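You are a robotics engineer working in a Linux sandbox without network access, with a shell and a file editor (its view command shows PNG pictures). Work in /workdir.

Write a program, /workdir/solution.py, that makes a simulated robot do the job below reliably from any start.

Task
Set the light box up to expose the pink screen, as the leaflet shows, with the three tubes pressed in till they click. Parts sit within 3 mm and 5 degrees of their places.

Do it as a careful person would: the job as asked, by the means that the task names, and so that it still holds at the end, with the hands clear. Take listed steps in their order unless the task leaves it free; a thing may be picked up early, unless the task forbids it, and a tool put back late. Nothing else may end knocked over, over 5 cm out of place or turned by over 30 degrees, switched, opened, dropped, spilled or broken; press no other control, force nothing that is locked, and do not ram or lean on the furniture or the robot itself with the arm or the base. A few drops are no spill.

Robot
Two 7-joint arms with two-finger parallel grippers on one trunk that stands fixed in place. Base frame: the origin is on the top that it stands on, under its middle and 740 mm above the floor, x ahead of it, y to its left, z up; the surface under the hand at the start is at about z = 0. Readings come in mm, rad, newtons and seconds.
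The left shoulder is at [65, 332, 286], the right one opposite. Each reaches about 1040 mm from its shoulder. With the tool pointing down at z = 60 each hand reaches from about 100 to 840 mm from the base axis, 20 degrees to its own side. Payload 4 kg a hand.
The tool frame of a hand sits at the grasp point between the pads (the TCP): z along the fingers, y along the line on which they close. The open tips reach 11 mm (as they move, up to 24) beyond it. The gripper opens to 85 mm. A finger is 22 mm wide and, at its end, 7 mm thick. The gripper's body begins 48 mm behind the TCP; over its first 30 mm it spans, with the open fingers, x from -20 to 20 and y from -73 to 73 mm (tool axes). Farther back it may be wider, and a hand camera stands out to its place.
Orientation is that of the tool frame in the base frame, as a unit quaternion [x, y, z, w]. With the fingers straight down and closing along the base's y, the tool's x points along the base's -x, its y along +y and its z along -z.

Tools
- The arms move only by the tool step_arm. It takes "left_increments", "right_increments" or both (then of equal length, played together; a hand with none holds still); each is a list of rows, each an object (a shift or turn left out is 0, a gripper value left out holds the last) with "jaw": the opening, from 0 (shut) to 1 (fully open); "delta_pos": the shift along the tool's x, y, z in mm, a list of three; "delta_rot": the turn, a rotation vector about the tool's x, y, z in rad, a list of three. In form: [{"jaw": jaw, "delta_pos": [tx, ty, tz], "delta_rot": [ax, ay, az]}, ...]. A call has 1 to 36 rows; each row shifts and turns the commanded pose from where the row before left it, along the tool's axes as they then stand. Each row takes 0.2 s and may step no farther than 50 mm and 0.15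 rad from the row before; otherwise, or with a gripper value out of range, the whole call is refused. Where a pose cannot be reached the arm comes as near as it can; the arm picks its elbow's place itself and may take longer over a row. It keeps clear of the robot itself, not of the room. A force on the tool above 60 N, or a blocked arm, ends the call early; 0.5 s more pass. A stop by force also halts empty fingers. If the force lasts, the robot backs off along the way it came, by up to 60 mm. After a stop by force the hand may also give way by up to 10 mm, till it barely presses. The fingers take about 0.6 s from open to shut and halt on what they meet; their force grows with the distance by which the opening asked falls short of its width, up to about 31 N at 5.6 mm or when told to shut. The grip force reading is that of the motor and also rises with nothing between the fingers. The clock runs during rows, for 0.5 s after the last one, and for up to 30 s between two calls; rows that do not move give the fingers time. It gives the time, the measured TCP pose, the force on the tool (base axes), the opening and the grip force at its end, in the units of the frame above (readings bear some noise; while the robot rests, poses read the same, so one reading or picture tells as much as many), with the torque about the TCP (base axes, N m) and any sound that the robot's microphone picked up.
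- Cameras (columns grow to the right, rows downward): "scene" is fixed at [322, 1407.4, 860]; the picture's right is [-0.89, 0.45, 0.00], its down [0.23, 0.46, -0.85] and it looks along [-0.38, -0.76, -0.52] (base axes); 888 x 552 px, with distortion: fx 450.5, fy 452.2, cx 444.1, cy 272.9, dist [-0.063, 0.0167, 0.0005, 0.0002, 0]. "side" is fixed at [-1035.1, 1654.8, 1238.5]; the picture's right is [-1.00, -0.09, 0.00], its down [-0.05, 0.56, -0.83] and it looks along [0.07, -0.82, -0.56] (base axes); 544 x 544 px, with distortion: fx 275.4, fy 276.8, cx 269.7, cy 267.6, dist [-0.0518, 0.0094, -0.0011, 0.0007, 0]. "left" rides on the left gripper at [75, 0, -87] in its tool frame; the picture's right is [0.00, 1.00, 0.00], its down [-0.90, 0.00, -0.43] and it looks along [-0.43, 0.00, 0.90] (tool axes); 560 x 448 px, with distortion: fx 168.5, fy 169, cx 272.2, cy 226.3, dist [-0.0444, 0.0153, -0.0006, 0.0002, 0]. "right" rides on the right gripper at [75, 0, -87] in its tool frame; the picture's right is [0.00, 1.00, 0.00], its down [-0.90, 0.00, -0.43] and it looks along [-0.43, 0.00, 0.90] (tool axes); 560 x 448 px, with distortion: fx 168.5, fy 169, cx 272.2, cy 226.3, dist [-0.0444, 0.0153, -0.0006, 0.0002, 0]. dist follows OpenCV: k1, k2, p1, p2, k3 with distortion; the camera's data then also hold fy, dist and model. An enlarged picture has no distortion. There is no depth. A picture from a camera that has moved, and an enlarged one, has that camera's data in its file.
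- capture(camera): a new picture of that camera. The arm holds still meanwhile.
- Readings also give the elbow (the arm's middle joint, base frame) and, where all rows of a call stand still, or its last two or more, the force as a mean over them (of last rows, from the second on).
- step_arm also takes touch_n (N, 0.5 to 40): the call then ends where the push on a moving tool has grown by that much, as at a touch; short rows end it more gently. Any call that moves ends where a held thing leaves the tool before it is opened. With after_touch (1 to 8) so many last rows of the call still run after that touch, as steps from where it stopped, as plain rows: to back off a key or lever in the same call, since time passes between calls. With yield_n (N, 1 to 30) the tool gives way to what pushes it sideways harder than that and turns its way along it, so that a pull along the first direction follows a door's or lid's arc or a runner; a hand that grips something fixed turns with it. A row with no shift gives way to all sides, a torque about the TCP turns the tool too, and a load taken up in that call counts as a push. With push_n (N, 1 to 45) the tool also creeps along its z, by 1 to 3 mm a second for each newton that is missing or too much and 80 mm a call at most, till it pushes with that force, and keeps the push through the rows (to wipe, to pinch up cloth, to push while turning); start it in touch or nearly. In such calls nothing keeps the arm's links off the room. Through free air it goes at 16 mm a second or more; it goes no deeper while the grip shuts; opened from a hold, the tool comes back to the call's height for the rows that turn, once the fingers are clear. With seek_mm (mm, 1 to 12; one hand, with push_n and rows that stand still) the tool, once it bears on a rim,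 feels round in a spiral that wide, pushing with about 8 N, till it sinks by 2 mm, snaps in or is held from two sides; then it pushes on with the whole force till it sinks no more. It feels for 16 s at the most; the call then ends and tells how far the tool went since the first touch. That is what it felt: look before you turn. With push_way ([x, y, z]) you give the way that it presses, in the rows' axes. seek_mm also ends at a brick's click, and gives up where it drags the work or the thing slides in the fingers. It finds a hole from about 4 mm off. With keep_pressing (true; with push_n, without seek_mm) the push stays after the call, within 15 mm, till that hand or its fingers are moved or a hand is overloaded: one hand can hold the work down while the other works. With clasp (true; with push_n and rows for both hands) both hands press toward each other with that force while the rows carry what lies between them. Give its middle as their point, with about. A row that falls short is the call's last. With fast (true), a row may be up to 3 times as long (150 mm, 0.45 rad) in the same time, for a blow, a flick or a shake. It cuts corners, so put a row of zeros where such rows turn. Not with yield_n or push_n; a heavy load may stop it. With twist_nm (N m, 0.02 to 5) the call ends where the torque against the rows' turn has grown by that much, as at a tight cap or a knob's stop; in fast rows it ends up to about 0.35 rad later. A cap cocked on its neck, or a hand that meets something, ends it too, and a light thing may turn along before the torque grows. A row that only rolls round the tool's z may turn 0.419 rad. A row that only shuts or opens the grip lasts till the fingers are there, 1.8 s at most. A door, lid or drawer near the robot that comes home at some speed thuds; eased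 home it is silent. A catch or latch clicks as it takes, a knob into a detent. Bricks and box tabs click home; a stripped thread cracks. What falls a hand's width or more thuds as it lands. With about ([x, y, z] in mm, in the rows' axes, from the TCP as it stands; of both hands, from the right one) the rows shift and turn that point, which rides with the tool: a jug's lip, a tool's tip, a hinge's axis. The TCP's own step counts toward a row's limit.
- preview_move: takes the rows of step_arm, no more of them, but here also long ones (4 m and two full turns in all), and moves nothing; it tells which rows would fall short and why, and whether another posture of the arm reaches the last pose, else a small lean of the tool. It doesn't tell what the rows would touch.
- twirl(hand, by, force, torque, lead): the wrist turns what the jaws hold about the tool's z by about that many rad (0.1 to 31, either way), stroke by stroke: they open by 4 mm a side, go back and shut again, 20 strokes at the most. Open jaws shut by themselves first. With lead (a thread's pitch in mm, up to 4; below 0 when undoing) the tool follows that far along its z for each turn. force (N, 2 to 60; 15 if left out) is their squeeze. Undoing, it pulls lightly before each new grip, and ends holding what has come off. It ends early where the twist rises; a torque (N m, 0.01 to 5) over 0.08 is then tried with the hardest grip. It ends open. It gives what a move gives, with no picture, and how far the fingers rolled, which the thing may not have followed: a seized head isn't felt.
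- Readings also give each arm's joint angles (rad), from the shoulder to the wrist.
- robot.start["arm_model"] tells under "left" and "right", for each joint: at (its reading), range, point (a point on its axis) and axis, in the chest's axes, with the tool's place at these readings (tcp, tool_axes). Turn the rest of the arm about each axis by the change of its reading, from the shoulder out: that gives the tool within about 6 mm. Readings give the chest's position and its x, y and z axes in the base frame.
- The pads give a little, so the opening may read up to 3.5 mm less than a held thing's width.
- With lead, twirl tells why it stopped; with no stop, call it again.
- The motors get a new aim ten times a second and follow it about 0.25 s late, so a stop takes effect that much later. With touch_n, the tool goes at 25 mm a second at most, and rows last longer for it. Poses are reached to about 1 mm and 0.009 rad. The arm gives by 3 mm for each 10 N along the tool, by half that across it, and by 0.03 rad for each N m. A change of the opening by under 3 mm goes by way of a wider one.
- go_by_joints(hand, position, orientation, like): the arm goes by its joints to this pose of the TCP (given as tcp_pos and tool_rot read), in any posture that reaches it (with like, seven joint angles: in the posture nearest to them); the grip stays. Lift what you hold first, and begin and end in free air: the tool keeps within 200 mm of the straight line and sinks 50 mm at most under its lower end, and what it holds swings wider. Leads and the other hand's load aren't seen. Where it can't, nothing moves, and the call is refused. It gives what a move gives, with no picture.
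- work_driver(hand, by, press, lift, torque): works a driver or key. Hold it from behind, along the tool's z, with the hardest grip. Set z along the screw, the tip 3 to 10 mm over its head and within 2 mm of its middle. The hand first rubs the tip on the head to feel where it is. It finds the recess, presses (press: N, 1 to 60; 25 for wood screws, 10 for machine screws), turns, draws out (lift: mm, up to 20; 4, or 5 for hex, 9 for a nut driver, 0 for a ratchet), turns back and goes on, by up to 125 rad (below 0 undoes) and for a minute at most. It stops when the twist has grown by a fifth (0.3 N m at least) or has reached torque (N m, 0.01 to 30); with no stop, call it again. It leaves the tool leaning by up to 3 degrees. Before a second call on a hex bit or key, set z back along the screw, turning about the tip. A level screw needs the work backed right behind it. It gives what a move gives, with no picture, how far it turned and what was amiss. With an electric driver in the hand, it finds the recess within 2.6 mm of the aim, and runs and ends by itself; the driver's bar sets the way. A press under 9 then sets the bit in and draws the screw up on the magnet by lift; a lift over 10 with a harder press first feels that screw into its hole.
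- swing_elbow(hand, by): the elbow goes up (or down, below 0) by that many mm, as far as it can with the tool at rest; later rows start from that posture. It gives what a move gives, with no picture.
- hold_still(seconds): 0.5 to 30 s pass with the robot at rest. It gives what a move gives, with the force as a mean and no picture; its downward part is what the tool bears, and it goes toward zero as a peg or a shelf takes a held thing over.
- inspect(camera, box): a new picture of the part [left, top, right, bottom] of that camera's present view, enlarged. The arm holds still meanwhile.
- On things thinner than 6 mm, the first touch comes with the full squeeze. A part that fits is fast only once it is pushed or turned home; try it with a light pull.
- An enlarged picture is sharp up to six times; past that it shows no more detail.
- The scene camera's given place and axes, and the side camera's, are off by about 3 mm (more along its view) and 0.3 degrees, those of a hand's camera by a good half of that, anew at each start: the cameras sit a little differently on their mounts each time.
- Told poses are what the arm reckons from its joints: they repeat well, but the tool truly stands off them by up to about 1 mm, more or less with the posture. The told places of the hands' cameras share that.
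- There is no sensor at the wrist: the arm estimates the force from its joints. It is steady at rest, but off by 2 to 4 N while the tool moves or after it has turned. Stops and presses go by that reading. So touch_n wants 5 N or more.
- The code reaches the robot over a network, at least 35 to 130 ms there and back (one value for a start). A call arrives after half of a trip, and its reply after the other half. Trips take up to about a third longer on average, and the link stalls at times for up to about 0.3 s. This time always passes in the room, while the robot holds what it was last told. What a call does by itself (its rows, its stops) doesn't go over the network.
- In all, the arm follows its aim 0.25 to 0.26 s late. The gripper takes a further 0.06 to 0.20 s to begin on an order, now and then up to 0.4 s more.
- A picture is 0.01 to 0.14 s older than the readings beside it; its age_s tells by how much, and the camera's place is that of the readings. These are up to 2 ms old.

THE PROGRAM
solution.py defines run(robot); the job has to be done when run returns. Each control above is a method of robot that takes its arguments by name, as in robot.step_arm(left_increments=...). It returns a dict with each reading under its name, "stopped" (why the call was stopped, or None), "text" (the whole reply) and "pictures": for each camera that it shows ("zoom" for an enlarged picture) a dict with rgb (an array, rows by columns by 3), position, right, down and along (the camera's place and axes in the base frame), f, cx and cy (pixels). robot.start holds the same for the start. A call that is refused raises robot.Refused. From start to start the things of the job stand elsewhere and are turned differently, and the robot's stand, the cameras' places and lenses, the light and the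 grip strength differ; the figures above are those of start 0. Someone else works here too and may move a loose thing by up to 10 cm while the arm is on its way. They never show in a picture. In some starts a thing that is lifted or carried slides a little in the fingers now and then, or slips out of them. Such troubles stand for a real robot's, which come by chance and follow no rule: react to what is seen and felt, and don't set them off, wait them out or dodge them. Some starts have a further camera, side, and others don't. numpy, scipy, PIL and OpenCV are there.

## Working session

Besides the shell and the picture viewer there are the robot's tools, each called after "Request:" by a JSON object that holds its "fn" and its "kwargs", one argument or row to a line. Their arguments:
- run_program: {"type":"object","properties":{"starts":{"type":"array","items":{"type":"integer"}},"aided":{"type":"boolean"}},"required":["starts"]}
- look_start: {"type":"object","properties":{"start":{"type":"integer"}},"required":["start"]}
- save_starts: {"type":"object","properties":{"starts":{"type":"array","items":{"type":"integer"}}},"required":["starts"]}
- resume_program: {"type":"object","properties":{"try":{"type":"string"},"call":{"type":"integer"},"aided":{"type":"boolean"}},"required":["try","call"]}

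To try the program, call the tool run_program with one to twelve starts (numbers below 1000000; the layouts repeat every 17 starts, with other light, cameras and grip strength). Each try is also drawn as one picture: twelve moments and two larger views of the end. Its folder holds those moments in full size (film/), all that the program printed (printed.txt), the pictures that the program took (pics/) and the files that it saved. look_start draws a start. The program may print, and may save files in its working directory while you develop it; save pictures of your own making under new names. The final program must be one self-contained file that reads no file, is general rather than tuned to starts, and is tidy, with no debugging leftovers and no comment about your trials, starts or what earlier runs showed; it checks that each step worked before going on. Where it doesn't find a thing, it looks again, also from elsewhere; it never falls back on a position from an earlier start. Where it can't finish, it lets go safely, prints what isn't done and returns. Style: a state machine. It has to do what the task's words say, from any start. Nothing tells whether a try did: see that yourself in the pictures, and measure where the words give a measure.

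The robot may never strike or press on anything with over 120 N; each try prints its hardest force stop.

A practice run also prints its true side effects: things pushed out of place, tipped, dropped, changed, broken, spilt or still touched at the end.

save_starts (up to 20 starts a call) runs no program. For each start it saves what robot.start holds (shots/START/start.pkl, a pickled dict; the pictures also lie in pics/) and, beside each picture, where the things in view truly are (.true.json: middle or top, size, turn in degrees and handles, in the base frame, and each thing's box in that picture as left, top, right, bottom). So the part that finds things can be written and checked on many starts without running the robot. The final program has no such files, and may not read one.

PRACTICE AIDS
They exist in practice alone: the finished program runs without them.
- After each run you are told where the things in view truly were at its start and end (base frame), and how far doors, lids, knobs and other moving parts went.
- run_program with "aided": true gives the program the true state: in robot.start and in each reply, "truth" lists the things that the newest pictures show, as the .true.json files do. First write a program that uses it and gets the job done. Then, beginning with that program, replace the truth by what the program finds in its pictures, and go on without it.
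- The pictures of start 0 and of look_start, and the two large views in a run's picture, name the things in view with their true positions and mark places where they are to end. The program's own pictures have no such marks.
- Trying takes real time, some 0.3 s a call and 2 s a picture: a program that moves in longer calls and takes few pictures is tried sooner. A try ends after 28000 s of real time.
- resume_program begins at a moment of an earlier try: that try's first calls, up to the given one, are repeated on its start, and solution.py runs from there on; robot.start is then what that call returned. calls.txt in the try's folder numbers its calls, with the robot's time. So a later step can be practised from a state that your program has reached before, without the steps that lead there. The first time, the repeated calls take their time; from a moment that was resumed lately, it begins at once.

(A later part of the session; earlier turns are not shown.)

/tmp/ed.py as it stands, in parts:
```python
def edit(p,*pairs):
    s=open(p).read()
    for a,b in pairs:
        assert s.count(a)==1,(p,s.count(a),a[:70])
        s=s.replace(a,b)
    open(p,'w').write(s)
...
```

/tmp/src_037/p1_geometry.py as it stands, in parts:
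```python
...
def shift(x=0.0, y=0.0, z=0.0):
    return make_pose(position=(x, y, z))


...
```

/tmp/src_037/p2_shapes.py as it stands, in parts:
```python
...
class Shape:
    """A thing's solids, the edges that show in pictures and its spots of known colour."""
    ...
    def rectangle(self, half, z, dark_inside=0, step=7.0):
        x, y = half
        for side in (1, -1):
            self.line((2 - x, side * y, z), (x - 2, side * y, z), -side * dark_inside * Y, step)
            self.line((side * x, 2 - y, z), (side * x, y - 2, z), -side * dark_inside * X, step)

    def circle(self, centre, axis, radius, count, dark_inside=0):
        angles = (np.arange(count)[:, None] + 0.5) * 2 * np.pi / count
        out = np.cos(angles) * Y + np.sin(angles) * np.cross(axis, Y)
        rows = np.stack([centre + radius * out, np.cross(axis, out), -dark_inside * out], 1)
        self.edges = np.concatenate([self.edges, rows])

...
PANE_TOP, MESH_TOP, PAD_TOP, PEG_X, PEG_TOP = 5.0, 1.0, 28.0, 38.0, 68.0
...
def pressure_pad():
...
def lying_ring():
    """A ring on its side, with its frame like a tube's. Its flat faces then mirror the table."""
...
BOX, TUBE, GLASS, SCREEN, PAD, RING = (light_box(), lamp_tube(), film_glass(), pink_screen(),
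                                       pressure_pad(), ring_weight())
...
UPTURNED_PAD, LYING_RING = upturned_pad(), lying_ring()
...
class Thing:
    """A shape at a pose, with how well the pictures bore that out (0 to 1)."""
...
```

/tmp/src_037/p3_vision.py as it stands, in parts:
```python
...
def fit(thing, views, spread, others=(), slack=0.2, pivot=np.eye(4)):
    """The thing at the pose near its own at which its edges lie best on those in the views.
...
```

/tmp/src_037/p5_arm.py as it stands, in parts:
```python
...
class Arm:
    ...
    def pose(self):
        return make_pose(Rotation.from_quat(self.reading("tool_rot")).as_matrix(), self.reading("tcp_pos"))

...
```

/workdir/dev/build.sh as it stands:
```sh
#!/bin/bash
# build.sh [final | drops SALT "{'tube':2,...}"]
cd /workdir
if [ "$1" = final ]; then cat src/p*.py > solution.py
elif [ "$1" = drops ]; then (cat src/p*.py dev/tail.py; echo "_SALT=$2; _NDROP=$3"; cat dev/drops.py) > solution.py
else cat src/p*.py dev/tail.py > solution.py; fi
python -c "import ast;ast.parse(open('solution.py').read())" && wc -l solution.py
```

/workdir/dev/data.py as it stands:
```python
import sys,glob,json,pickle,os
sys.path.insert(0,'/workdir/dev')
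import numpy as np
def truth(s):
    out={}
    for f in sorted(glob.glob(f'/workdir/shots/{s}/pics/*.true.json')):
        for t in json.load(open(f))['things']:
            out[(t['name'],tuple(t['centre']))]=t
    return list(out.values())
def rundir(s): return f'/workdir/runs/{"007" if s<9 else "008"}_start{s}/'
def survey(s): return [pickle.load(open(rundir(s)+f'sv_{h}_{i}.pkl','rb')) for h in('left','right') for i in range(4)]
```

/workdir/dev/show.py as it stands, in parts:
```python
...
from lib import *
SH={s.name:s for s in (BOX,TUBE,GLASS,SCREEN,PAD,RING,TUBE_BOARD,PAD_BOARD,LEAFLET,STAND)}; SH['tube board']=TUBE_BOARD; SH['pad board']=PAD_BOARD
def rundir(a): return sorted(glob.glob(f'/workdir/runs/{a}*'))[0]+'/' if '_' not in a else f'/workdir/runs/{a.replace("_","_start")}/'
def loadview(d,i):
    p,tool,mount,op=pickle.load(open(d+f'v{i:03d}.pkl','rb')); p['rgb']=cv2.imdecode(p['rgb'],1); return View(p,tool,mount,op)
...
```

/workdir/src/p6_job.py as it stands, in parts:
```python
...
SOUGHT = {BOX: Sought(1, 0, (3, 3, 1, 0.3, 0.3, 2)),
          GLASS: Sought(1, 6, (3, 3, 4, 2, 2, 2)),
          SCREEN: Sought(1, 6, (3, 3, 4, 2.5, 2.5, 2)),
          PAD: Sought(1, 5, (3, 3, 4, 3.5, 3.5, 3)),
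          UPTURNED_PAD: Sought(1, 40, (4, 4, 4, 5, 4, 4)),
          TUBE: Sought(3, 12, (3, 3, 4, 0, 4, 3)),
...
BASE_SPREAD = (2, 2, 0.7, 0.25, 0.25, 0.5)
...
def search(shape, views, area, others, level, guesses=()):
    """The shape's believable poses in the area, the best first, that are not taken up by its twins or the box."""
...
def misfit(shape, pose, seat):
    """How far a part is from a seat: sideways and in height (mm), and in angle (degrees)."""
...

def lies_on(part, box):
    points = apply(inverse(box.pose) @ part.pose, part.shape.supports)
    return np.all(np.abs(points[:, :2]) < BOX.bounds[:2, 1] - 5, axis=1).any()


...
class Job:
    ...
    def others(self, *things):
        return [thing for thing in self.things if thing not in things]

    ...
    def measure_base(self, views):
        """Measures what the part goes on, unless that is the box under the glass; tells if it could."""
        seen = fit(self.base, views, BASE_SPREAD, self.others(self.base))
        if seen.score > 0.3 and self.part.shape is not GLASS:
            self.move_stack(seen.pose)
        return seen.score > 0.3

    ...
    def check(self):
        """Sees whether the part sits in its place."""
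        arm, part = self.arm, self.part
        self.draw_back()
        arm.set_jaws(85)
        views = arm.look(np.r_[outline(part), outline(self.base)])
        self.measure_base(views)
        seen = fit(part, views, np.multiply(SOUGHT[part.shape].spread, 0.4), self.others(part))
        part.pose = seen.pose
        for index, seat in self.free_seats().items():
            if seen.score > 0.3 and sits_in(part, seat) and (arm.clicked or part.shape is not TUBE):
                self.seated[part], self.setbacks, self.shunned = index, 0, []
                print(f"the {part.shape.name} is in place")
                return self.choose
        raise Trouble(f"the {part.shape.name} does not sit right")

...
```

```bash
cd /workdir; cat src/p2_shapes.py
```

```text
# ---------------------------------------------------------------- shapes

def grid(*ranges, step):
    """Points that fill a block given by its (low, high) ranges."""
    axes = [np.linspace(low, high, int(np.ceil((high - low) / step)) + 1) for low, high in ranges]
    return np.stack(np.meshgrid(*axes), -1).reshape(-1, 3)


def mirrored(points):
    """The points with their mirror images in x and y."""
    return np.concatenate([np.asarray(points, float) * (a, b, 1) for a in (1, -1) for b in (1, -1)])


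class Shape:
    """A thing's solids, the edges that show in pictures and its spots of known colour."""

    def __init__(self, name, top=0.0, turns=(0,)):
        self.name = name
        self.top = top                        # height of the face by which it is found
        self.turns = np.radians(turns)        # the yaws that are tried in a search
        self.blocks, self.panes, self.rods, self.spots = [], [], [], []
        self.edges = np.empty((0, 3, 3))      # point, tangent, way to the darker side if known

    def block(self, x, y, z, clear=False):
        (self.panes if clear else self.blocks).append(np.sort(np.array([x, y, z], float)))

    def frame(self, outer, inner, z):
        for side in (1, -1):
            self.block((side * inner[0], side * outer[0]), (-outer[1], outer[1]), z)
            self.block((-outer[0], outer[0]), (side * inner[1], side * outer[1]), z)

    def rod(self, centre, axis, radius, length):
        self.rods.append((np.array(centre, float), axis, radius, length / 2))

    def line(self, start, end, darker=(0, 0, 0), step=7.0):
        start, end = np.array(start, float), np.array(end, float)
        count = max(4, int(np.linalg.norm(end - start) / step))
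        rows = [(start + share * (end - start), unit(end - start), darker)
                for share in (np.arange(count) + 0.5) / count]
        self.edges = np.concatenate([self.edges, rows])

    def rectangle(self, half, z, dark_inside=0, step=7.0):
        x, y = half
        for side in (1, -1):
            self.line((2 - x, side * y, z), (x - 2, side * y, z), -side * dark_inside * Y, step)
            self.line((side * x, 2 - y, z), (side * x, y - 2, z), -side * dark_inside * X, step)

    def circle(self, centre, axis, radius, count, dark_inside=0):
        angles = (np.arange(count)[:, None] + 0.5) * 2 * np.pi / count
        out = np.cos(angles) * Y + np.sin(angles) * np.cross(axis, Y)
        rows = np.stack([centre + radius * out, np.cross(axis, out), -dark_inside * out], 1)
        self.edges = np.concatenate([self.edges, rows])

    def spot(self, colour, points, wanted=True):
        self.spots.append((colour, np.array(points, float), wanted))

    @property
    def colours(self):
        return sorted({colour for colour, _, _ in self.spots})

    @cached_property
    def bounds(self):
        ends = [np.stack([centre - size, centre + size], 1) for centre, axis, radius, half in self.rods
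                for size in [axis * half + (1 - axis) * radius]]
        ends = np.array(ends + self.blocks + self.panes or [np.zeros((3, 2))])
        return np.stack([ends[:, :, 0].min(0), ends[:, :, 1].max(0)], 1)

    @cached_property
    def skin(self):
        """Points all over the thing, for tests of clearance."""
        points = [grid(*block, step=12) for block in self.blocks + self.panes]
        for centre, axis, radius, half in self.rods:
            round_it = [apply(turn(axis, k * np.pi / 6), radius * Y) for k in range(12)] + [np.zeros(3)]
            points += [centre + along * axis + round_it
                       for along in np.linspace(-half, half, int(half / 3) + 2)]
        return np.concatenate(points)

    @cached_property
    def filling(self):
        """Points that densely fill the thing, as far up as a fallen part may lie."""
        points = grid(*self.bounds.clip(max=[[np.inf], [np.inf], [100]]), step=2.5)
        return points[self.distance(points) < 0.3]

    @cached_property
    def middle(self):
        return self.filling.mean(0)

    @cached_property
    def supports(self):
        """Few points, spread evenly over the thing, on which it may come to lie."""
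        chosen, gaps = [self.skin[0]], np.inf
        while len(chosen) < 160 and np.max(gaps) > 7:
            gaps = np.minimum(gaps, np.linalg.norm(self.skin - chosen[-1], axis=1))
            chosen.append(self.skin[gaps.argmax()])
        return np.array(chosen)

    def distance(self, points, opaque_only=False):
        """How far points in the thing's frame lie outside it at least; below 0 inside."""
        def outside(block, p):
            gaps = np.maximum(block[:, 0] - p, p - block[:, 1])
            return np.maximum(np.maximum(gaps[:, 0], gaps[:, 1]), gaps[:, 2])

        result = outside(self.bounds, points)
        near = result < (0 if opaque_only else 60)
        if near.any():
            p = points[near]
            gaps = [outside(block, p) for block in self.blocks + ([] if opaque_only else self.panes)]
            for centre, axis, radius, half in self.rods:
                along = (p - centre) @ axis
                across = np.sqrt(np.abs(((p - centre) ** 2).sum(1) - along ** 2))
                gaps.append(np.maximum(np.abs(along) - half, across - radius))
            result[near] = np.min(gaps, 0)
        return result

    def edges_from(self, eye):
        """The edges together with the outlines of the round solids as seen from eye."""
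        rows = [self.edges]
        for centre, axis, radius, half in self.rods:
            toward = (eye - centre) * (1 - axis)
            share = radius / max(np.linalg.norm(toward), radius)
            toward = unit(toward)
            for side in (1, -1):
                out = share * toward + side * np.sqrt(1 - share ** 2) * np.cross(axis, toward)
                rows.append([(centre + radius * out + along * axis, axis, np.zeros(3))
                             for along in np.linspace(2 - half, half - 2, int(half / 2.5) + 1)])
        return np.concatenate(rows)


BOARD_TOP, RIM, PIN_TOP, PIN_X, PIN_Y = 9.0, 52.0, 65.0, 108.0, 40.0
CLIP_ROWS, CLIP_HEIGHT = (0.0, 44.0, -44.0), 30.0
PANE_TOP, MESH_TOP, PAD_TOP, PEG_X, PEG_TOP = 5.0, 1.0, 28.0, 38.0, 68.0
HALF_TURN = np.arange(0, 180, 4)


def pins(name="pins"):
    shape = Shape(name, RIM, HALF_TURN)
    for side in (1, -1):
        shape.rod((side * PIN_X, PIN_Y, (RIM + PIN_TOP - 1) / 2), Z, 3.9, PIN_TOP - 1 - RIM)
        shape.circle((side * PIN_X, PIN_Y, PIN_TOP - 1), Z, 3.7, 12)
    return shape


def light_box():
    shape = pins("light box")
    shape.frame((120, 85), (96.6, 73.6), (0, RIM - 0.4))
    shape.rectangle((120, 85), RIM - 0.4)
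    shape.rectangle((96.8, 73.8), RIM - 0.4)
    shape.rectangle((120, 85), 0.5, dark_inside=1)
    for side, row in itertools.product((1, -1), CLIP_ROWS):
        shape.block((side * 73, side * 85), (row - 11, row + 11), (0, 43))
        for jaw in (1, -1):
            shape.block((side * 57, side * 69), (row + jaw * 9, row + jaw * 14), (0, 39))
    rim = mirrored([(108, y, RIM) for y in (10, 25, 60, 75)] + [(x, 79, RIM) for x in (15, 45, 75)])
    shape.spot("grey", rim)
    shape.spot("light", rim, wanted=False)
    shape.spot("grey", mirrored([(x, 22, RIM - 10) for x in (10, 30, 50)]))
    return shape


def lamp_tube():
    shape = Shape("tube", 0, HALF_TURN)
    shape.rod((0, 0, 0), X, 7.5, 108)
    for side in (1, -1):
        shape.rod((side * 62.7, 0, 0), X, 8, 17.6)
        shape.circle((side * 53.8, 0, 0), X, 7.9, 16)
        shape.circle((side * 71.6, 0, 0), X, 7.9, 16)
    for y, z in ((0, 8), (4, 7), (-4, 7)):
        shape.spot("purple", [(x, y, z) for x in range(-48, 49, 8)])
    shape.spot("purple", mirrored([(x, 15, 0) for x in (10, 25, 40)]), wanted=False)
    shape.spot("purple", mirrored([(x, 1, 8) for x in (64, 68)]), wanted=False)
    return shape


def film_glass():
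    shape = Shape("film glass", 16, HALF_TURN)
    shape.frame((120, 85), (96, 73), (0, 16))
    shape.block((-96, 96), (-73, 73), (0, PANE_TOP), clear=True)
    shape.rectangle((120, 84.8), 16)
    shape.rectangle((95.9, 73), 16)
    shape.rectangle((120, 85), 0, step=14)
    for side in (1, -1):
        shape.circle((side * PIN_X, PIN_Y, 16), Z, 4.5, 12, dark_inside=1)
    bars = mirrored([(108, y, 16) for y in (10, 25, 60, 75)] + [(x, 79, 16) for x in (15, 45, 75)])
    shape.spot("grey", bars)
    shape.spot("dark", [(side * PIN_X, PIN_Y, 16) for side in (1, -1)])
    shape.spot("dark", [(side * PIN_X, -PIN_Y, 16) for side in (1, -1)], wanted=False)
    return shape


def pink_screen():
    shape = Shape("screen", 24, HALF_TURN)
    shape.frame((94.5, 71.5), (74.5, 51.5), (0, 24))
    shape.block((-74.5, 74.5), (-51.5, 51.5), (0, MESH_TOP))
    shape.rectangle((94.5, 71.5), 24)
    shape.rectangle((74.8, 51.8), 24)
    shape.rectangle((94.5, 71.5), 1, step=14)
    shape.rectangle((74.5, 51.5), MESH_TOP + 0.7, step=14)
    shape.spot("pink", mirrored([(x, y, MESH_TOP) for x in (10, 30, 50) for y in (10, 28)]))
    shape.spot("wood", mirrored([(85, y, 24) for y in (15, 45)] + [(x, 62, 24) for x in (20, 60)]))
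    return shape


def pressure_pad():
    shape = Shape("pad", PAD_TOP, HALF_TURN)
    shape.block((-72.6, 72.6), (-49.6, 49.6), (2, 20))
    shape.block((-70, 70), (-47, 47), (0, PAD_TOP))
    shape.rectangle((70, 47), PAD_TOP, step=5)
    shape.rectangle((72.6, 49.6), 2, dark_inside=1, step=10)
    for side in (1, -1):
        shape.rod((side * PEG_X, 0, (PAD_TOP + PEG_TOP - 1) / 2), Z, 7.7, PEG_TOP - 1 - PAD_TOP)
        shape.circle((side * PEG_X, 0, PEG_TOP - 1), Z, 7.8, 16)
    shape.spot("wood", mirrored([(x, y, PAD_TOP) for x in (10, 35, 60) for y in (20, 38)]))
    shape.spot("dim", mirrored([(73, y, 12) for y in (10, 25, 40)] + [(x, 50, 12) for x in (15, 35, 55)]))
    return shape


def upturned_pad():
    """The pad as it shows when it has toppled, with its black foam face up."""
    shape, pad = Shape("upturned pad"), pressure_pad()
    shape.blocks, shape.rods = pad.blocks, pad.rods
    shape.rectangle((72.4, 49.4), 1, dark_inside=1, step=5)
    shape.rectangle((72.6, 49.6), 20, step=10)
    shape.spot("dark", mirrored([(x, y, z) for x in (10, 35, 60) for y, z in ((12, 0), (38, 0), (50, 8))]))
    shape.spot("dark", mirrored([(92, 15, 0), (92, 40, 0), (20, 70, 0), (55, 70, 0)]), wanted=False)
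    return shape


def ring_weight():
    shape = Shape("ring", 28)
    shape.rod((0, 0, 14), Z, 21, 28)
    shape.circle((0, 0, 28), Z, 21, 32)
    shape.circle((0, 0, 28), Z, 8.6, 20, dark_inside=1)
    shape.circle((0, 0, 0), Z, 21, 24)
    shape.circle((0, 0, 0), Z, 8.6, 12, dark_inside=1)
    face = mirrored([(14, 4, 28), (10.5, 10.5, 28), (4, 14, 28)])
    shape.spot("grey", face)
    shape.spot("dark", mirrored([(2.5, 2.5, 28)]))
    shape.spot("dark", face, wanted=False)
    return shape


def lying_ring():
    """A ring on its side, with its frame like a tube's. Its flat faces then mirror the table."""
    shape = Shape("lying ring", 10, HALF_TURN)
    shape.rod((0, 0, 0), X, 21, 28)
    for side in (1, -1):
        shape.circle((side * 14, 0, 0), X, 21, 24)
        shape.circle((side * 14, 0, 0), X, 8.6, 12, dark_inside=1)
    for y, z in ((4, 21), (14, 16)):
        shape.spot("grey", mirrored([(x, y, z) for x in (3, 7, 11)]))
    shape.spot("grey", mirrored([(20, y, 18) for y in (3, 8, 13)]), wanted=False)
    shape.spot("grey", mirrored([(x, 30, 8) for x in (3, 7, 11)]), wanted=False)
    return shape


def board(half, cradles=()):
    shape = Shape("board", BOARD_TOP, np.arange(-110, -69, 2))
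    shape.block((-half[0], half[0]), (-half[1], half[1]), (0, BOARD_TOP))
    shape.rectangle(half, BOARD_TOP, dark_inside=1, step=12)
    for x, y in cradles:
        shape.block((x - 3, x + 3), (y - 11.5, y + 11.5), (9, 12))
        for side in (1, -1):
            shape.block((x - 3, x + 3), (y + side * 8.5, y + side * 11.5), (9, 23))
    along_y, along_x = np.arange(10, half[1], 20), np.arange(10, half[0], 20)
    for inset, wanted in ((8, True), (-8, False)):
        shape.spot("brown", mirrored([(half[0] - inset, y, 9) for y in along_y]
                                     + [(x, half[1] - inset, 9) for x in along_x]), wanted)
    return shape


def leaflet():
    shape = Shape("leaflet", 10, np.arange(-110, -69, 2))
    foot, rise = -96, np.array([0, 186, 265])
    for share in np.linspace(0, 1, 15)[:-1]:
        shape.block((-210, 210), (foot + share * rise[1], -foot), (0, share * rise[2] + 20))
    shape.line((-208, foot, 1), (208, foot, 1), -Y, step=12)
    for side in (1, -1):
        shape.line((side * 210, foot, 0), (side * 210, foot, 0) + 0.8 * rise, step=12)
    shape.spot("paper", [(x, foot, 0) + 0.04 * rise for x in range(-200, 201, 20)])
    shape.spot("paper", [(x, foot - 12, 0) for x in range(-200, 201, 20)], wanted=False)
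    shape.spot("paper", [(x, foot, 0) + 0.04 * rise for x in (-235, -225, 225, 235)], wanted=False)
    return shape


def open_fingers():
    """The outline of the fully open gripper in the tool frame."""
    shape = Shape("fingers")
    outline = [((-10.97, 42.92, 3.27), (-10.98, 42.9, -22.24), Y),
               ((4.95, 42.44, 10.09), (-5.05, 42.52, 10.24), Y),
               ((17.01, 28.46, -50.61), (17.14, 21.21, -59.12), Y),
               ((11.87, 73.96, -43.56), (12.06, 70.71, -67.64), -Y),
               ((-12.23, 62.24, -42.86), (-12.4, 59.09, -67.52), Y),
               ((16.81, 36.24, -59.86), (16.8, 28.54, -68.91), -Y),
               ((9.92, 6.61, -48.73), (9.73, 12.12, -48.33), -Z),
               ((8.52, 32.81, -68.47), (8.23, 35.18, -71.45), -Y)]
    for start, end, darker in outline:
        for flip in (np.array([1, 1, 1]), np.array([1, -1, 1])):
            shape.line(start * flip, end * flip, darker * flip, np.linalg.norm(np.subtract(end, start)) / 8.5)
    return shape


def robot_stand():
    """The arms' columns and, between them, the foot, plate and leaning pole of the mast."""
    shape = Shape("stand")
    shape.rod((0, 0, 45), Z, 46, 90)
    shape.block((-105, 68), (-30, 30), (80, 108))
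    for low, high in ((100, 200), (200, 350), (350, 800)):
        shape.block((5 - high / 4, 45 - low / 4), (-22, 22), (low, high))
    for side in (1, -1):
        shape.rod((60, side * 330, 170), Z, 48, 340)
    return shape


BOX, TUBE, GLASS, SCREEN, PAD, RING = (light_box(), lamp_tube(), film_glass(), pink_screen(),
                                       pressure_pad(), ring_weight())
TUBE_BOARD = board((130, 155), [(x, y) for x in (-60, 60) for y in (-51.5, -93.5, -135.5)])
PAD_BOARD = board((125, 155))
LEAFLET, PINS, FINGERS, STAND = leaflet(), pins(), open_fingers(), robot_stand()
UPTURNED_PAD, LYING_RING = upturned_pad(), lying_ring()
AS_RING = turn(Y, np.pi / 2) @ shift(z=-14)       # a ring's own frame in that of a lying ring
FLIP = shift(z=RING.top) @ turn(X, np.pi)         # swaps a ring's faces


class Thing:
    """A shape at a pose, with how well the pictures bore that out (0 to 1)."""

    def __init__(self, shape, pose, score=1.0):
        self.shape, self.pose, self.score = shape, pose, score

    @property
    def position(self):
        return self.pose[:3, 3]

    def distance(self, points, opaque_only=False):
        return self.shape.distance(apply(inverse(self.pose), points), opaque_only)


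def finger_reach(opening):
    """How far the fingertips stand beyond the TCP."""
    return 24.3 - 57.15 + np.sqrt(57.15 ** 2 - (opening / 2 - 5.5) ** 2)


def gripper_blocks(opening):
    """The fingers, their links and the palm as blocks in the tool frame."""
    w, tip = opening / 2, finger_reach(opening)
    inner = max(w / 2, min(w, 7))
    finger = [((-11, 11), (w, w + 7), (tip - 38, tip)),
              ((-8, 8), (w + 7, w + 13), (tip - 40, tip - 6.5)),
              ((-15, 15), (w, w + 27), (tip - 48, tip - 39)),
              ((-19, 19), (inner, min(w + 42, 75)), (tip - 62, tip - 48)),
              ((-19, 19), (inner, 66 + w / 4.7), (-88, tip - 62))]
    other = [(x, (-y[1], -y[0]), z) for x, y, z in finger]
    return finger + other + [((-19, 19), (-42, 42), (-93, -46))]
```

```bash
cd /workdir; cat dev/lib.py | head -60; cat dev/tail.py | head -120; grep -c "stopped short" runs/03[2-7]_start*/printed.txt | grep -v ":0"
```

```text
import sys,glob,pickle,time
sys.path.insert(0,'/workdir/dev')
from data import *
for _f in sorted(glob.glob('/workdir/src/p*.py')): exec(compile(open(_f).read(),_f,'exec'))
NAMES={'light box':BOX,'lamp tube':TUBE,'framed film glass':GLASS,'coated screen':SCREEN,'pressure pad':PAD,'ring weight':RING,'tube board':TUBE_BOARD,'pad board':PAD_BOARD,'light box leaflet':LEAFLET}
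def toolof(p):
    h=p['hand']; st=p['state']
    return make_pose(Rotation.from_quat(st[h+'_tool_rot']).as_matrix(),st[h+'_tcp_pos'])
def survey_views(s):
    ps=survey(s); M={h:calibrate_mount([p for p in ps if p['hand']==h]) for h in HANDS}
    return [View(p,toolof(p),M[p['hand']],p['state'][p['hand']+'_width']) for p in ps],M
def true_things(T):
    out=[]
    for t in T:
        sh=NAMES.get(t['name'])
        if sh is None: continue
        c=np.array(t['centre'],float)
        if sh is not TUBE: c[2]-=np.ceil(t['size'][2]/2)
        th=Thing(sh,shift(*c)@turn(Z,np.radians(t['yaw']))); th.t=t; out.append(th)
    return out
def draw(view,things,others=(),scale=2,img=None):
    im=cv2.resize(view.rgb[:,:,::-1],None,fx=scale,fy=scale,interpolation=cv2.INTER_CUBIC) if img is None else img
    for th in things:
        e=th.shape.edges_from(apply(inverse(th.pose),view.eye)); P=apply(th.pose,e[:,0]); ok=view.shows(P,[*things,*others])
        for u in view.pixels(P[ok]): cv2.circle(im,tuple(np.rint(((u+0.5)*scale-0.5)*16).astype(int).tolist()),14,(0,255,0),-1,cv2.LINE_AA,4)
    return im
def desc(th): return f'{th.shape.name} {th.position.round(1)} yaw {np.degrees(yaw_of(th.pose)):.1f} tilt {np.degrees(tilt_of(th.pose)):.1f} sc {th.score:.2f}'
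def closeups(s,key,run='009'):
    d=f'/workdir/runs/{run}_start{s}/'
    allw=[pickle.load(open(f,'rb')) for f in sorted(glob.glob(d+'cl_*.pkl'))]
    M={h:calibrate_mount([p for p in allw if p['hand']==h][:8]) for h in HANDS}
    ps=[pickle.load(open(f,'rb')) for f in sorted(glob.glob(d+f'clz_{key}_*.pkl'))+sorted(glob.glob(f'/workdir/runs/010_start{s}/clz_{key}_*.pkl'))]
    return [View(p,toolof(p),M[p['hand']],85) for p in ps]
def detect_all(views):
    SP={BOX:(3,3,1.5,0.5,0.5,2),TUBE:(3,3,4,0,4,3),GLASS:(3,3,4,1.5,1.5,2),SCREEN:(3,3,4,2,2,2),PAD:(3,3,4,3,3,3),RING:(3,3,4,10,10,0),TUBE_BOARD:(4,4,.5,.1,.1,2),PAD_BOARD:(4,4,.5,.1,.1,2),LEAFLET:(8,8,.5,.1,.1,2)}
    return SP
def world(s):
    f=f'/tmp/world{s}.pkl'
    if not os.path.exists(f):
        views,M=survey_views(s); SP=detect_all(views); out=[]
        for t in true_things(truth(s)):
            k=confirm(t,views,SP[t.shape]); p=k.pose
            if t.shape is TUBE: p=rolled_upright(p); p[2,3]=max(p[2,3],8)
            else:
                if t.t['tilt']==0: p=t.pose
            out.append((t.t['name'],p))
        pickle.dump(out,open(f,'wb'))
    return [Thing(NAMES[n],p) for n,p in pickle.load(open(f,'rb'))]+[Thing(STAND,np.eye(4))]


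# ======== DEV ONLY
import pickle as _pk, time as _time, sys as _sys
np.set_printoptions(suppress=True,precision=1,linewidth=200)
_LOG=open('log.txt','w'); _T0=_time.process_time(); _JOB=[None]; _NV=[0]; _FITS=[]
def _log(*a): print(*a,file=_LOG,flush=True)
def _d(t): return f'{t.shape.name} {t.position} yaw {np.degrees(yaw_of(t.pose)):.1f} tilt {np.degrees(tilt_of(t.pose) if t.shape is not TUBE else np.arcsin(t.pose[2,0])):.1f} sc {t.score:.2f}'
_vi=View.__init__
def _v(self,picture,tool,mount,opening=None):
    _vi(self,picture,tool,mount,opening); self.id=None
    if opening is not None:
        self.id=_NV[0]; _NV[0]+=1; p=dict(picture); p['rgb']=cv2.imencode('.png',p['rgb'])[1]; _pk.dump((p,tool,mount,opening),open(f'v{self.id:03d}.pkl','wb'))
View.__init__=_v
_fit=fit
def fit(thing,views,spread,others=(),**kw):
    r=_fit(thing,views,spread,others,**kw); who=_sys._getframe(1).f_code.co_name
    if who not in('confirm','calibrate_mount'):
        who=who.replace('<genexpr>','held').replace('<listcomp>','pins')
        dd=inverse(thing.pose)@r.pose
        _log(f'   fit#{len(_FITS)} {who} v{[v.id for v in views]}',_d(r),'d',dd[:3,3],np.degrees(rotation_between(thing.pose,r.pose)))
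        _rec(thing,r,views,spread,others)
    return r
def _nm(sh): return 'tube board' if sh is TUBE_BOARD else 'pad board' if sh is PAD_BOARD else sh.name
def _rec(a,r,views,spread,others):
    _FITS.append((_nm(a.shape),a.pose.copy(),r.pose.copy(),[v.id for v in views],spread,[(_nm(o.shape),o.pose.copy()) for o in others])); _pk.dump(_FITS,open('fits.pkl','wb'))
_search=search
def search(shape,views,area,others,levels,guesses=(),**k):
    if not views: return []
    r=_search(shape,views,area,others,levels,guesses,**k)
    _log(f'   search#{len(_FITS)} {_nm(shape)} v{views[0].id}-{views[-1].id}:',' | '.join(_d(t)[len(shape.name):] for t in r[:SOUGHT[shape].count+1]))
    g=Thing(shape,guesses[0] if len(guesses) else np.eye(4)); _rec(g,r[0] if r else g,views,SOUGHT[shape].spread,others); return r
_call=Arm.call
def _c(self,control,**kw):
    r=_call(self,control,**kw)
    if control!='hold_still' or 'heard' in self.reply['text']:
        rows=kw.get(self.hand+'_increments',[]); q=self.reading('joint angles')
        _log(f"  {self.reply['t']:.1f} {self.hand[0]} {control[:4]} {len(rows)}{'J' if rows and 'jaw' in rows[0] else ''}{' T%g'%kw['touch_n'] if 'touch_n' in kw else ''} {self.reading('tcp_pos')} F{self.reading('contact_force')} w{self.width} G{self.reading('grip_force'):.0f} q3={q[2]:.1f} q7={q[6]:.1f} e{self.reading('elbow')[2]:.0f}",('TOUCH' if 'as much as was asked' in (r or '') else (r or '')[:200]),*[l for l in self.reply['text'].splitlines() if l.startswith('heard')])
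    return r
Arm.call=_c
def _wrap(n):
    f=getattr(Job,n)
    def g(self):
        _log(f'== {n} {self.part.shape.name if self.part else ""} cpu {_time.process_time()-_T0:.0f}')
        try: r=f(self)
        except Trouble as e: _log('!! TROUBLE',e); raise
        if n=='choose' and self.plan and r:
            p=self.plan; z=p.grip.pose[:3,2]; _log('   plan',_d(self.part),p.hand,f'cost {p.cost:.1f} at',p.grip.pose[:3,3]+24*z,f'lean {np.degrees(np.arccos(-z[2])):.0f} open {p.grip.opening}','staging' if self.staging else '',p.goal[:3,3])
        if n in('seat','check') and self.plan: _log('   misfit',np.round(misfit(self.part.shape,self.part.pose,self.plan.goal),2))
        return r
    g.__name__=n; setattr(Job,n,g)
for _n in 'survey choose push approach grip carry put_down align seat release check recover finish press centre make_room sight_pins withdraw look_around'.split():
    if hasattr(Job,_n): _wrap(_n)
_TRUE={}
_ask=Arm.ask
def _a(self,control,**kw):
    r=_ask(self,control,**kw)
    if control=='capture' and r.get('truth'):
        t=r['truth']; t=t['things'] if isinstance(t,dict) else t
        for x in t: _TRUE.setdefault(x['name'],{})[tuple(x['centre'])]=x
    return r
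Arm.ask=_a
_sv=Job.survey
def _s(self):
    _TRUE.clear()
    try: return _sv(self)
    finally:
        key={'tube':'lamp tube','film glass':'framed film glass','screen':'coated screen','pad':'pressure pad','ring':'ring weight'}[self.step.shape.name]
        if _TRUE: _log('   TRUE',[(x['centre'],x['yaw'],x['tilt']) for x in _TRUE.get(key,{}).values()])
        _log('   BELIEF',[(apply(t.pose,t.shape.bounds.mean(1)).round().tolist(),round(np.degrees(yaw_of(t.pose))),round(np.degrees(tilt_of(t.pose))),round(float(t.score),2)) for t in self.all_of(self.step.shape) if t not in self.seated])
        _pk.dump(([(_nm(t.shape),t.pose,t.score,self.seated.get(t)) for t in self.things],self.step.shape.name),open(f'world{self.surveys:02d}.pkl','wb'))
_s.__name__='survey'; Job.survey=_s
runs/032_start178/printed.txt:2
runs/034_start304/printed.txt:2
```

```bash
cd /workdir; grep "stopped short" runs/0[23]*_start*/printed.txt | sort | uniq -c; cat > /tmp/padfit.py <<'E'
import sys; sys.path.insert(0,'/workdir/dev')
from show import *
import re
from multiprocessing import Pool
def seated():
    s=pressure_pad(); s.edges=np.empty((0,3,3))
    s.rectangle((70,47),PAD_TOP,dark_inside=-1,step=5)
    for side in (1,-1): s.circle((side*PEG_X,0,PEG_TOP-1),Z,7.8,16)
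    return s
SP=seated()
def one(d):
    L=open(d+'log.txt').read().splitlines(); out=[]
    ks=[int(re.search(r'fit#(\d+)',l).group(1)) for l in L if 'measure_base' in l and '] pad [' in l]
    if not ks: return []
    F=pickle.load(open(d+'fits.pkl','rb'))
    ref=np.median([F[k][2][:3,3] for k in ks],0)
    for k in ks:
        n,g,r,vs,sp,ot=F[k]
        views=[loadview(d,i) for i in vs]; others=[Thing(SH[a],b) for a,b in ot]
        row=[]
        for off in [(0,0),(3,0),(-3,0),(0,3),(0,-3)]:
            g2=g.copy(); g2[:3,3]=ref+(*off,0)
            a=fit(Thing(PAD,g2),views,sp,others); b=fit(Thing(SP,g2),views,sp,others)
            row.append((np.linalg.norm((a.position-ref)[:2]),a.score,np.linalg.norm((b.position-ref)[:2]),b.score))
        out.append((d[-15:],k,np.array(row)))
    return out
if __name__=='__main__':
    D=sorted(sum([glob.glob(f'/workdir/runs/{r}_start*/') for r in ('032','034','036','037','038')],[]))
    D=[d for d in D if os.path.exists(d+'fits.pkl')]
    R=sum(Pool(2).map(one,D),[])
    A=np.array([r[2] for r in R]); print(A.shape)
    for name,i in (('old',0),('new',2)):
        e=A[...,i]; print(name,'err pct',np.percentile(e,[50,90,99,100]).round(2),'>1.8:',(e>1.8).mean().round(3),'from ref start >1.8:',(e[:,0]>1.8).sum(),'score pct',np.percentile(A[...,i+1],[0,1,10,50]).round(2))
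    for d,k,row in R:
        if row[:,2].max()>1.8 or row[:,3].min()<0.4: print(d,k,row.round(2).tolist())
E
time python /tmp/padfit.py 2>&1 | cut -c1-250 | head -50
```

```text
      1 runs/022_start15/printed.txt:seat: the tube stopped short of its seat
      2 runs/025_start20/printed.txt:seat: the tube stopped short of its seat
      1 runs/026_start26/printed.txt:seat: the tube stopped short of its seat
      1 runs/026_start28/printed.txt:seat: the film glass stopped short of its seat
      1 runs/026_start33/printed.txt:seat: the film glass stopped short of its seat
      2 runs/032_start178/printed.txt:seat: the film glass stopped short of its seat
      2 runs/034_start304/printed.txt:seat: the tube stopped short of its seat
      3 runs/038_start1009/printed.txt:seat: the ring stopped short of its seat
(140, 5, 4)
old err pct [0.39 1.05 4.31 5.62] >1.8: 0.043 from ref start >1.8: 3 score pct [0.59 0.61 0.66 0.76]
new err pct [0.41 1.04 1.57 2.07] >1.8: 0.007 from ref start >1.8: 1 score pct [0.59 0.6  0.67 0.77]
s/034_start232/ 159 [[2.01, 0.63, 2.06, 0.61], [2.03, 0.63, 2.07, 0.61], [1.99, 0.63, 2.04, 0.61], [1.99, 0.63, 2.04, 0.61], [2.03, 0.63, 2.07, 0.61]]
real	0m20.525s
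user	0m38.133s
sys	0m0.318s
```

```bash
cd /workdir; cp -r src /tmp/src_038; python - <<'E'
import sys; sys.path.insert(0,'dev')
from ed import edit
edit('src/p2_shapes.py',
('''def upturned_pad():''','''def seated_pad():
    """The pad as it shows in the screen, where a dark gap runs round its top."""
    shape, pad = Shape("seated pad"), pressure_pad()
    shape.blocks, shape.rods = pad.blocks, pad.rods
    shape.rectangle((70, 47), PAD_TOP, dark_inside=-1, step=5)
    for side in (1, -1):
        shape.circle((side * PEG_X, 0, PEG_TOP - 1), Z, 7.8, 16)
    return shape


def upturned_pad():'''),
('''UPTURNED_PAD, LYING_RING = upturned_pad(), lying_ring()''','''SEATED_PAD, UPTURNED_PAD, LYING_RING = seated_pad(), upturned_pad(), lying_ring()'''))
edit('src/p6_job.py',
('''def lies_on(part, box):''','''def as_seated(thing):
    """The thing as it shows once it is in its place."""
    return Thing(SEATED_PAD, thing.pose) if thing.shape is PAD else thing


def lies_on(part, box):'''),
('''        seen = fit(self.base, views, BASE_SPREAD, self.others(self.base))''','''        seen = fit(as_seated(self.base), views, BASE_SPREAD, self.others(self.base))'''),
('''        seen = fit(part, views, np.multiply(SOUGHT[part.shape].spread, 0.4), self.others(part))''','''        seen = fit(as_seated(part), views, np.multiply(SOUGHT[part.shape].spread, 0.4), self.others(part))'''))
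edit('dev/show.py',("(BOX,TUBE,GLASS,SCREEN,PAD,RING,","(BOX,TUBE,GLASS,SCREEN,PAD,SEATED_PAD,RING,"))
E
cat > /tmp/padfit2.py <<'E'
import sys; sys.path.insert(0,'/workdir/dev')
from show import *
import re
from multiprocessing import Pool
def one(d):
    L=open(d+'log.txt').read().splitlines(); out=[]
    ks=[int(re.search(r'fit#(\d+)',l).group(1)) for l in L if ' check v' in l and '] pad [' in l]
    F=pickle.load(open(d+'fits.pkl','rb'))
    for k in ks:
        n,g,r,vs,sp,ot=F[k]
        views=[loadview(d,i) for i in vs]; others=[Thing(SH[a],b) for a,b in ot]
        scr=[o for o in others if o.shape is SCREEN][0].pose@shift(z=MESH_TOP)
        a=fit(Thing(PAD,g),views,sp,others); b=fit(Thing(SEATED_PAD,g),views,sp,others)
        out.append((d[-15:],k,np.r_[misfit(PAD,a.pose,scr),a.score,misfit(PAD,b.pose,scr),b.score]))
    return out
if __name__=='__main__':
    D=sorted(sum([glob.glob(f'/workdir/runs/{r}_start*/') for r in ('025','026','032','034','036','037','038')],[]))
    D=[d for d in D if os.path.exists(d+'fits.pkl')]
    R=sum(Pool(2).map(one,D),[]); A=np.array([r[2] for r in R]); print(A.shape)
    print(np.percentile(A,[0,50,90,100],axis=0).round(2))
E
python /tmp/padfit2.py
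```

```text
(38, 8)
[[0.1  0.14 0.09 0.66 0.1  0.14 0.09 0.66]
 [0.65 0.68 0.28 0.77 0.62 0.66 0.27 0.77]
 [0.98 1.16 0.46 0.8  0.97 1.15 0.44 0.8 ]
 [1.42 1.35 0.63 0.83 1.41 1.35 0.63 0.83]]
```

```bash
cd /workdir; dev/build.sh final; cp -r src /tmp/src_039; awk 'length>120' solution.py | wc -l; python -m pyflakes solution.py 2>&1 | head; grep -nE "open\(|pickle|truth|DEV|TODO|start [0-9]|trial" solution.py; sed -n 1,60p solution.py
```

```text
1955 solution.py
0
python3.13: No module named pyflakes
"""Sets up the light box: tubes, film glass, pink screen, pressure pad and ring weights.

Lengths are in mm, angles in rad unless a name says degrees, poses are 4 x 4 matrices
in the robot's base frame. A part's own frame lies in the middle of its underside with
x along its length; a tube's lies in its centre.
"""
import copy
import itertools
import re
from collections import namedtuple
from functools import cached_property, lru_cache, partial

import cv2
import numpy as np
from numpy.linalg import inv as inverse
from scipy.ndimage import gaussian_filter1d
from scipy.spatial.transform import Rotation

X, Y, Z = np.eye(3)
SIDES = {"left": 1, "right": -1}
HANDS = tuple(SIDES)


class Trouble(Exception):
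    """A step did not go as planned."""


# ---------------------------------------------------------------- poses

def make_pose(rotation=np.eye(3), position=(0, 0, 0)):
    pose = np.eye(4)
    pose[:3, :3], pose[:3, 3] = rotation, position
    return pose


def shift(x=0.0, y=0.0, z=0.0):
    return make_pose(position=(x, y, z))


def turn(axis, angle):
    return make_pose(cv2.Rodrigues(np.asarray(axis, float) * angle)[0])


def apply(pose, points):
    return np.asarray(points, float) @ pose[:3, :3].T + pose[:3, 3]


def unit(vectors):
    return vectors / np.maximum(np.linalg.norm(vectors, axis=-1, keepdims=True), 1e-9)


def yaw_of(pose):
    return np.arctan2(pose[1, 0], pose[0, 0])


def tilt_of(pose):
    return np.arccos(np.clip(pose[2, 2], -1, 1))


def rotation_between(a, b):
```

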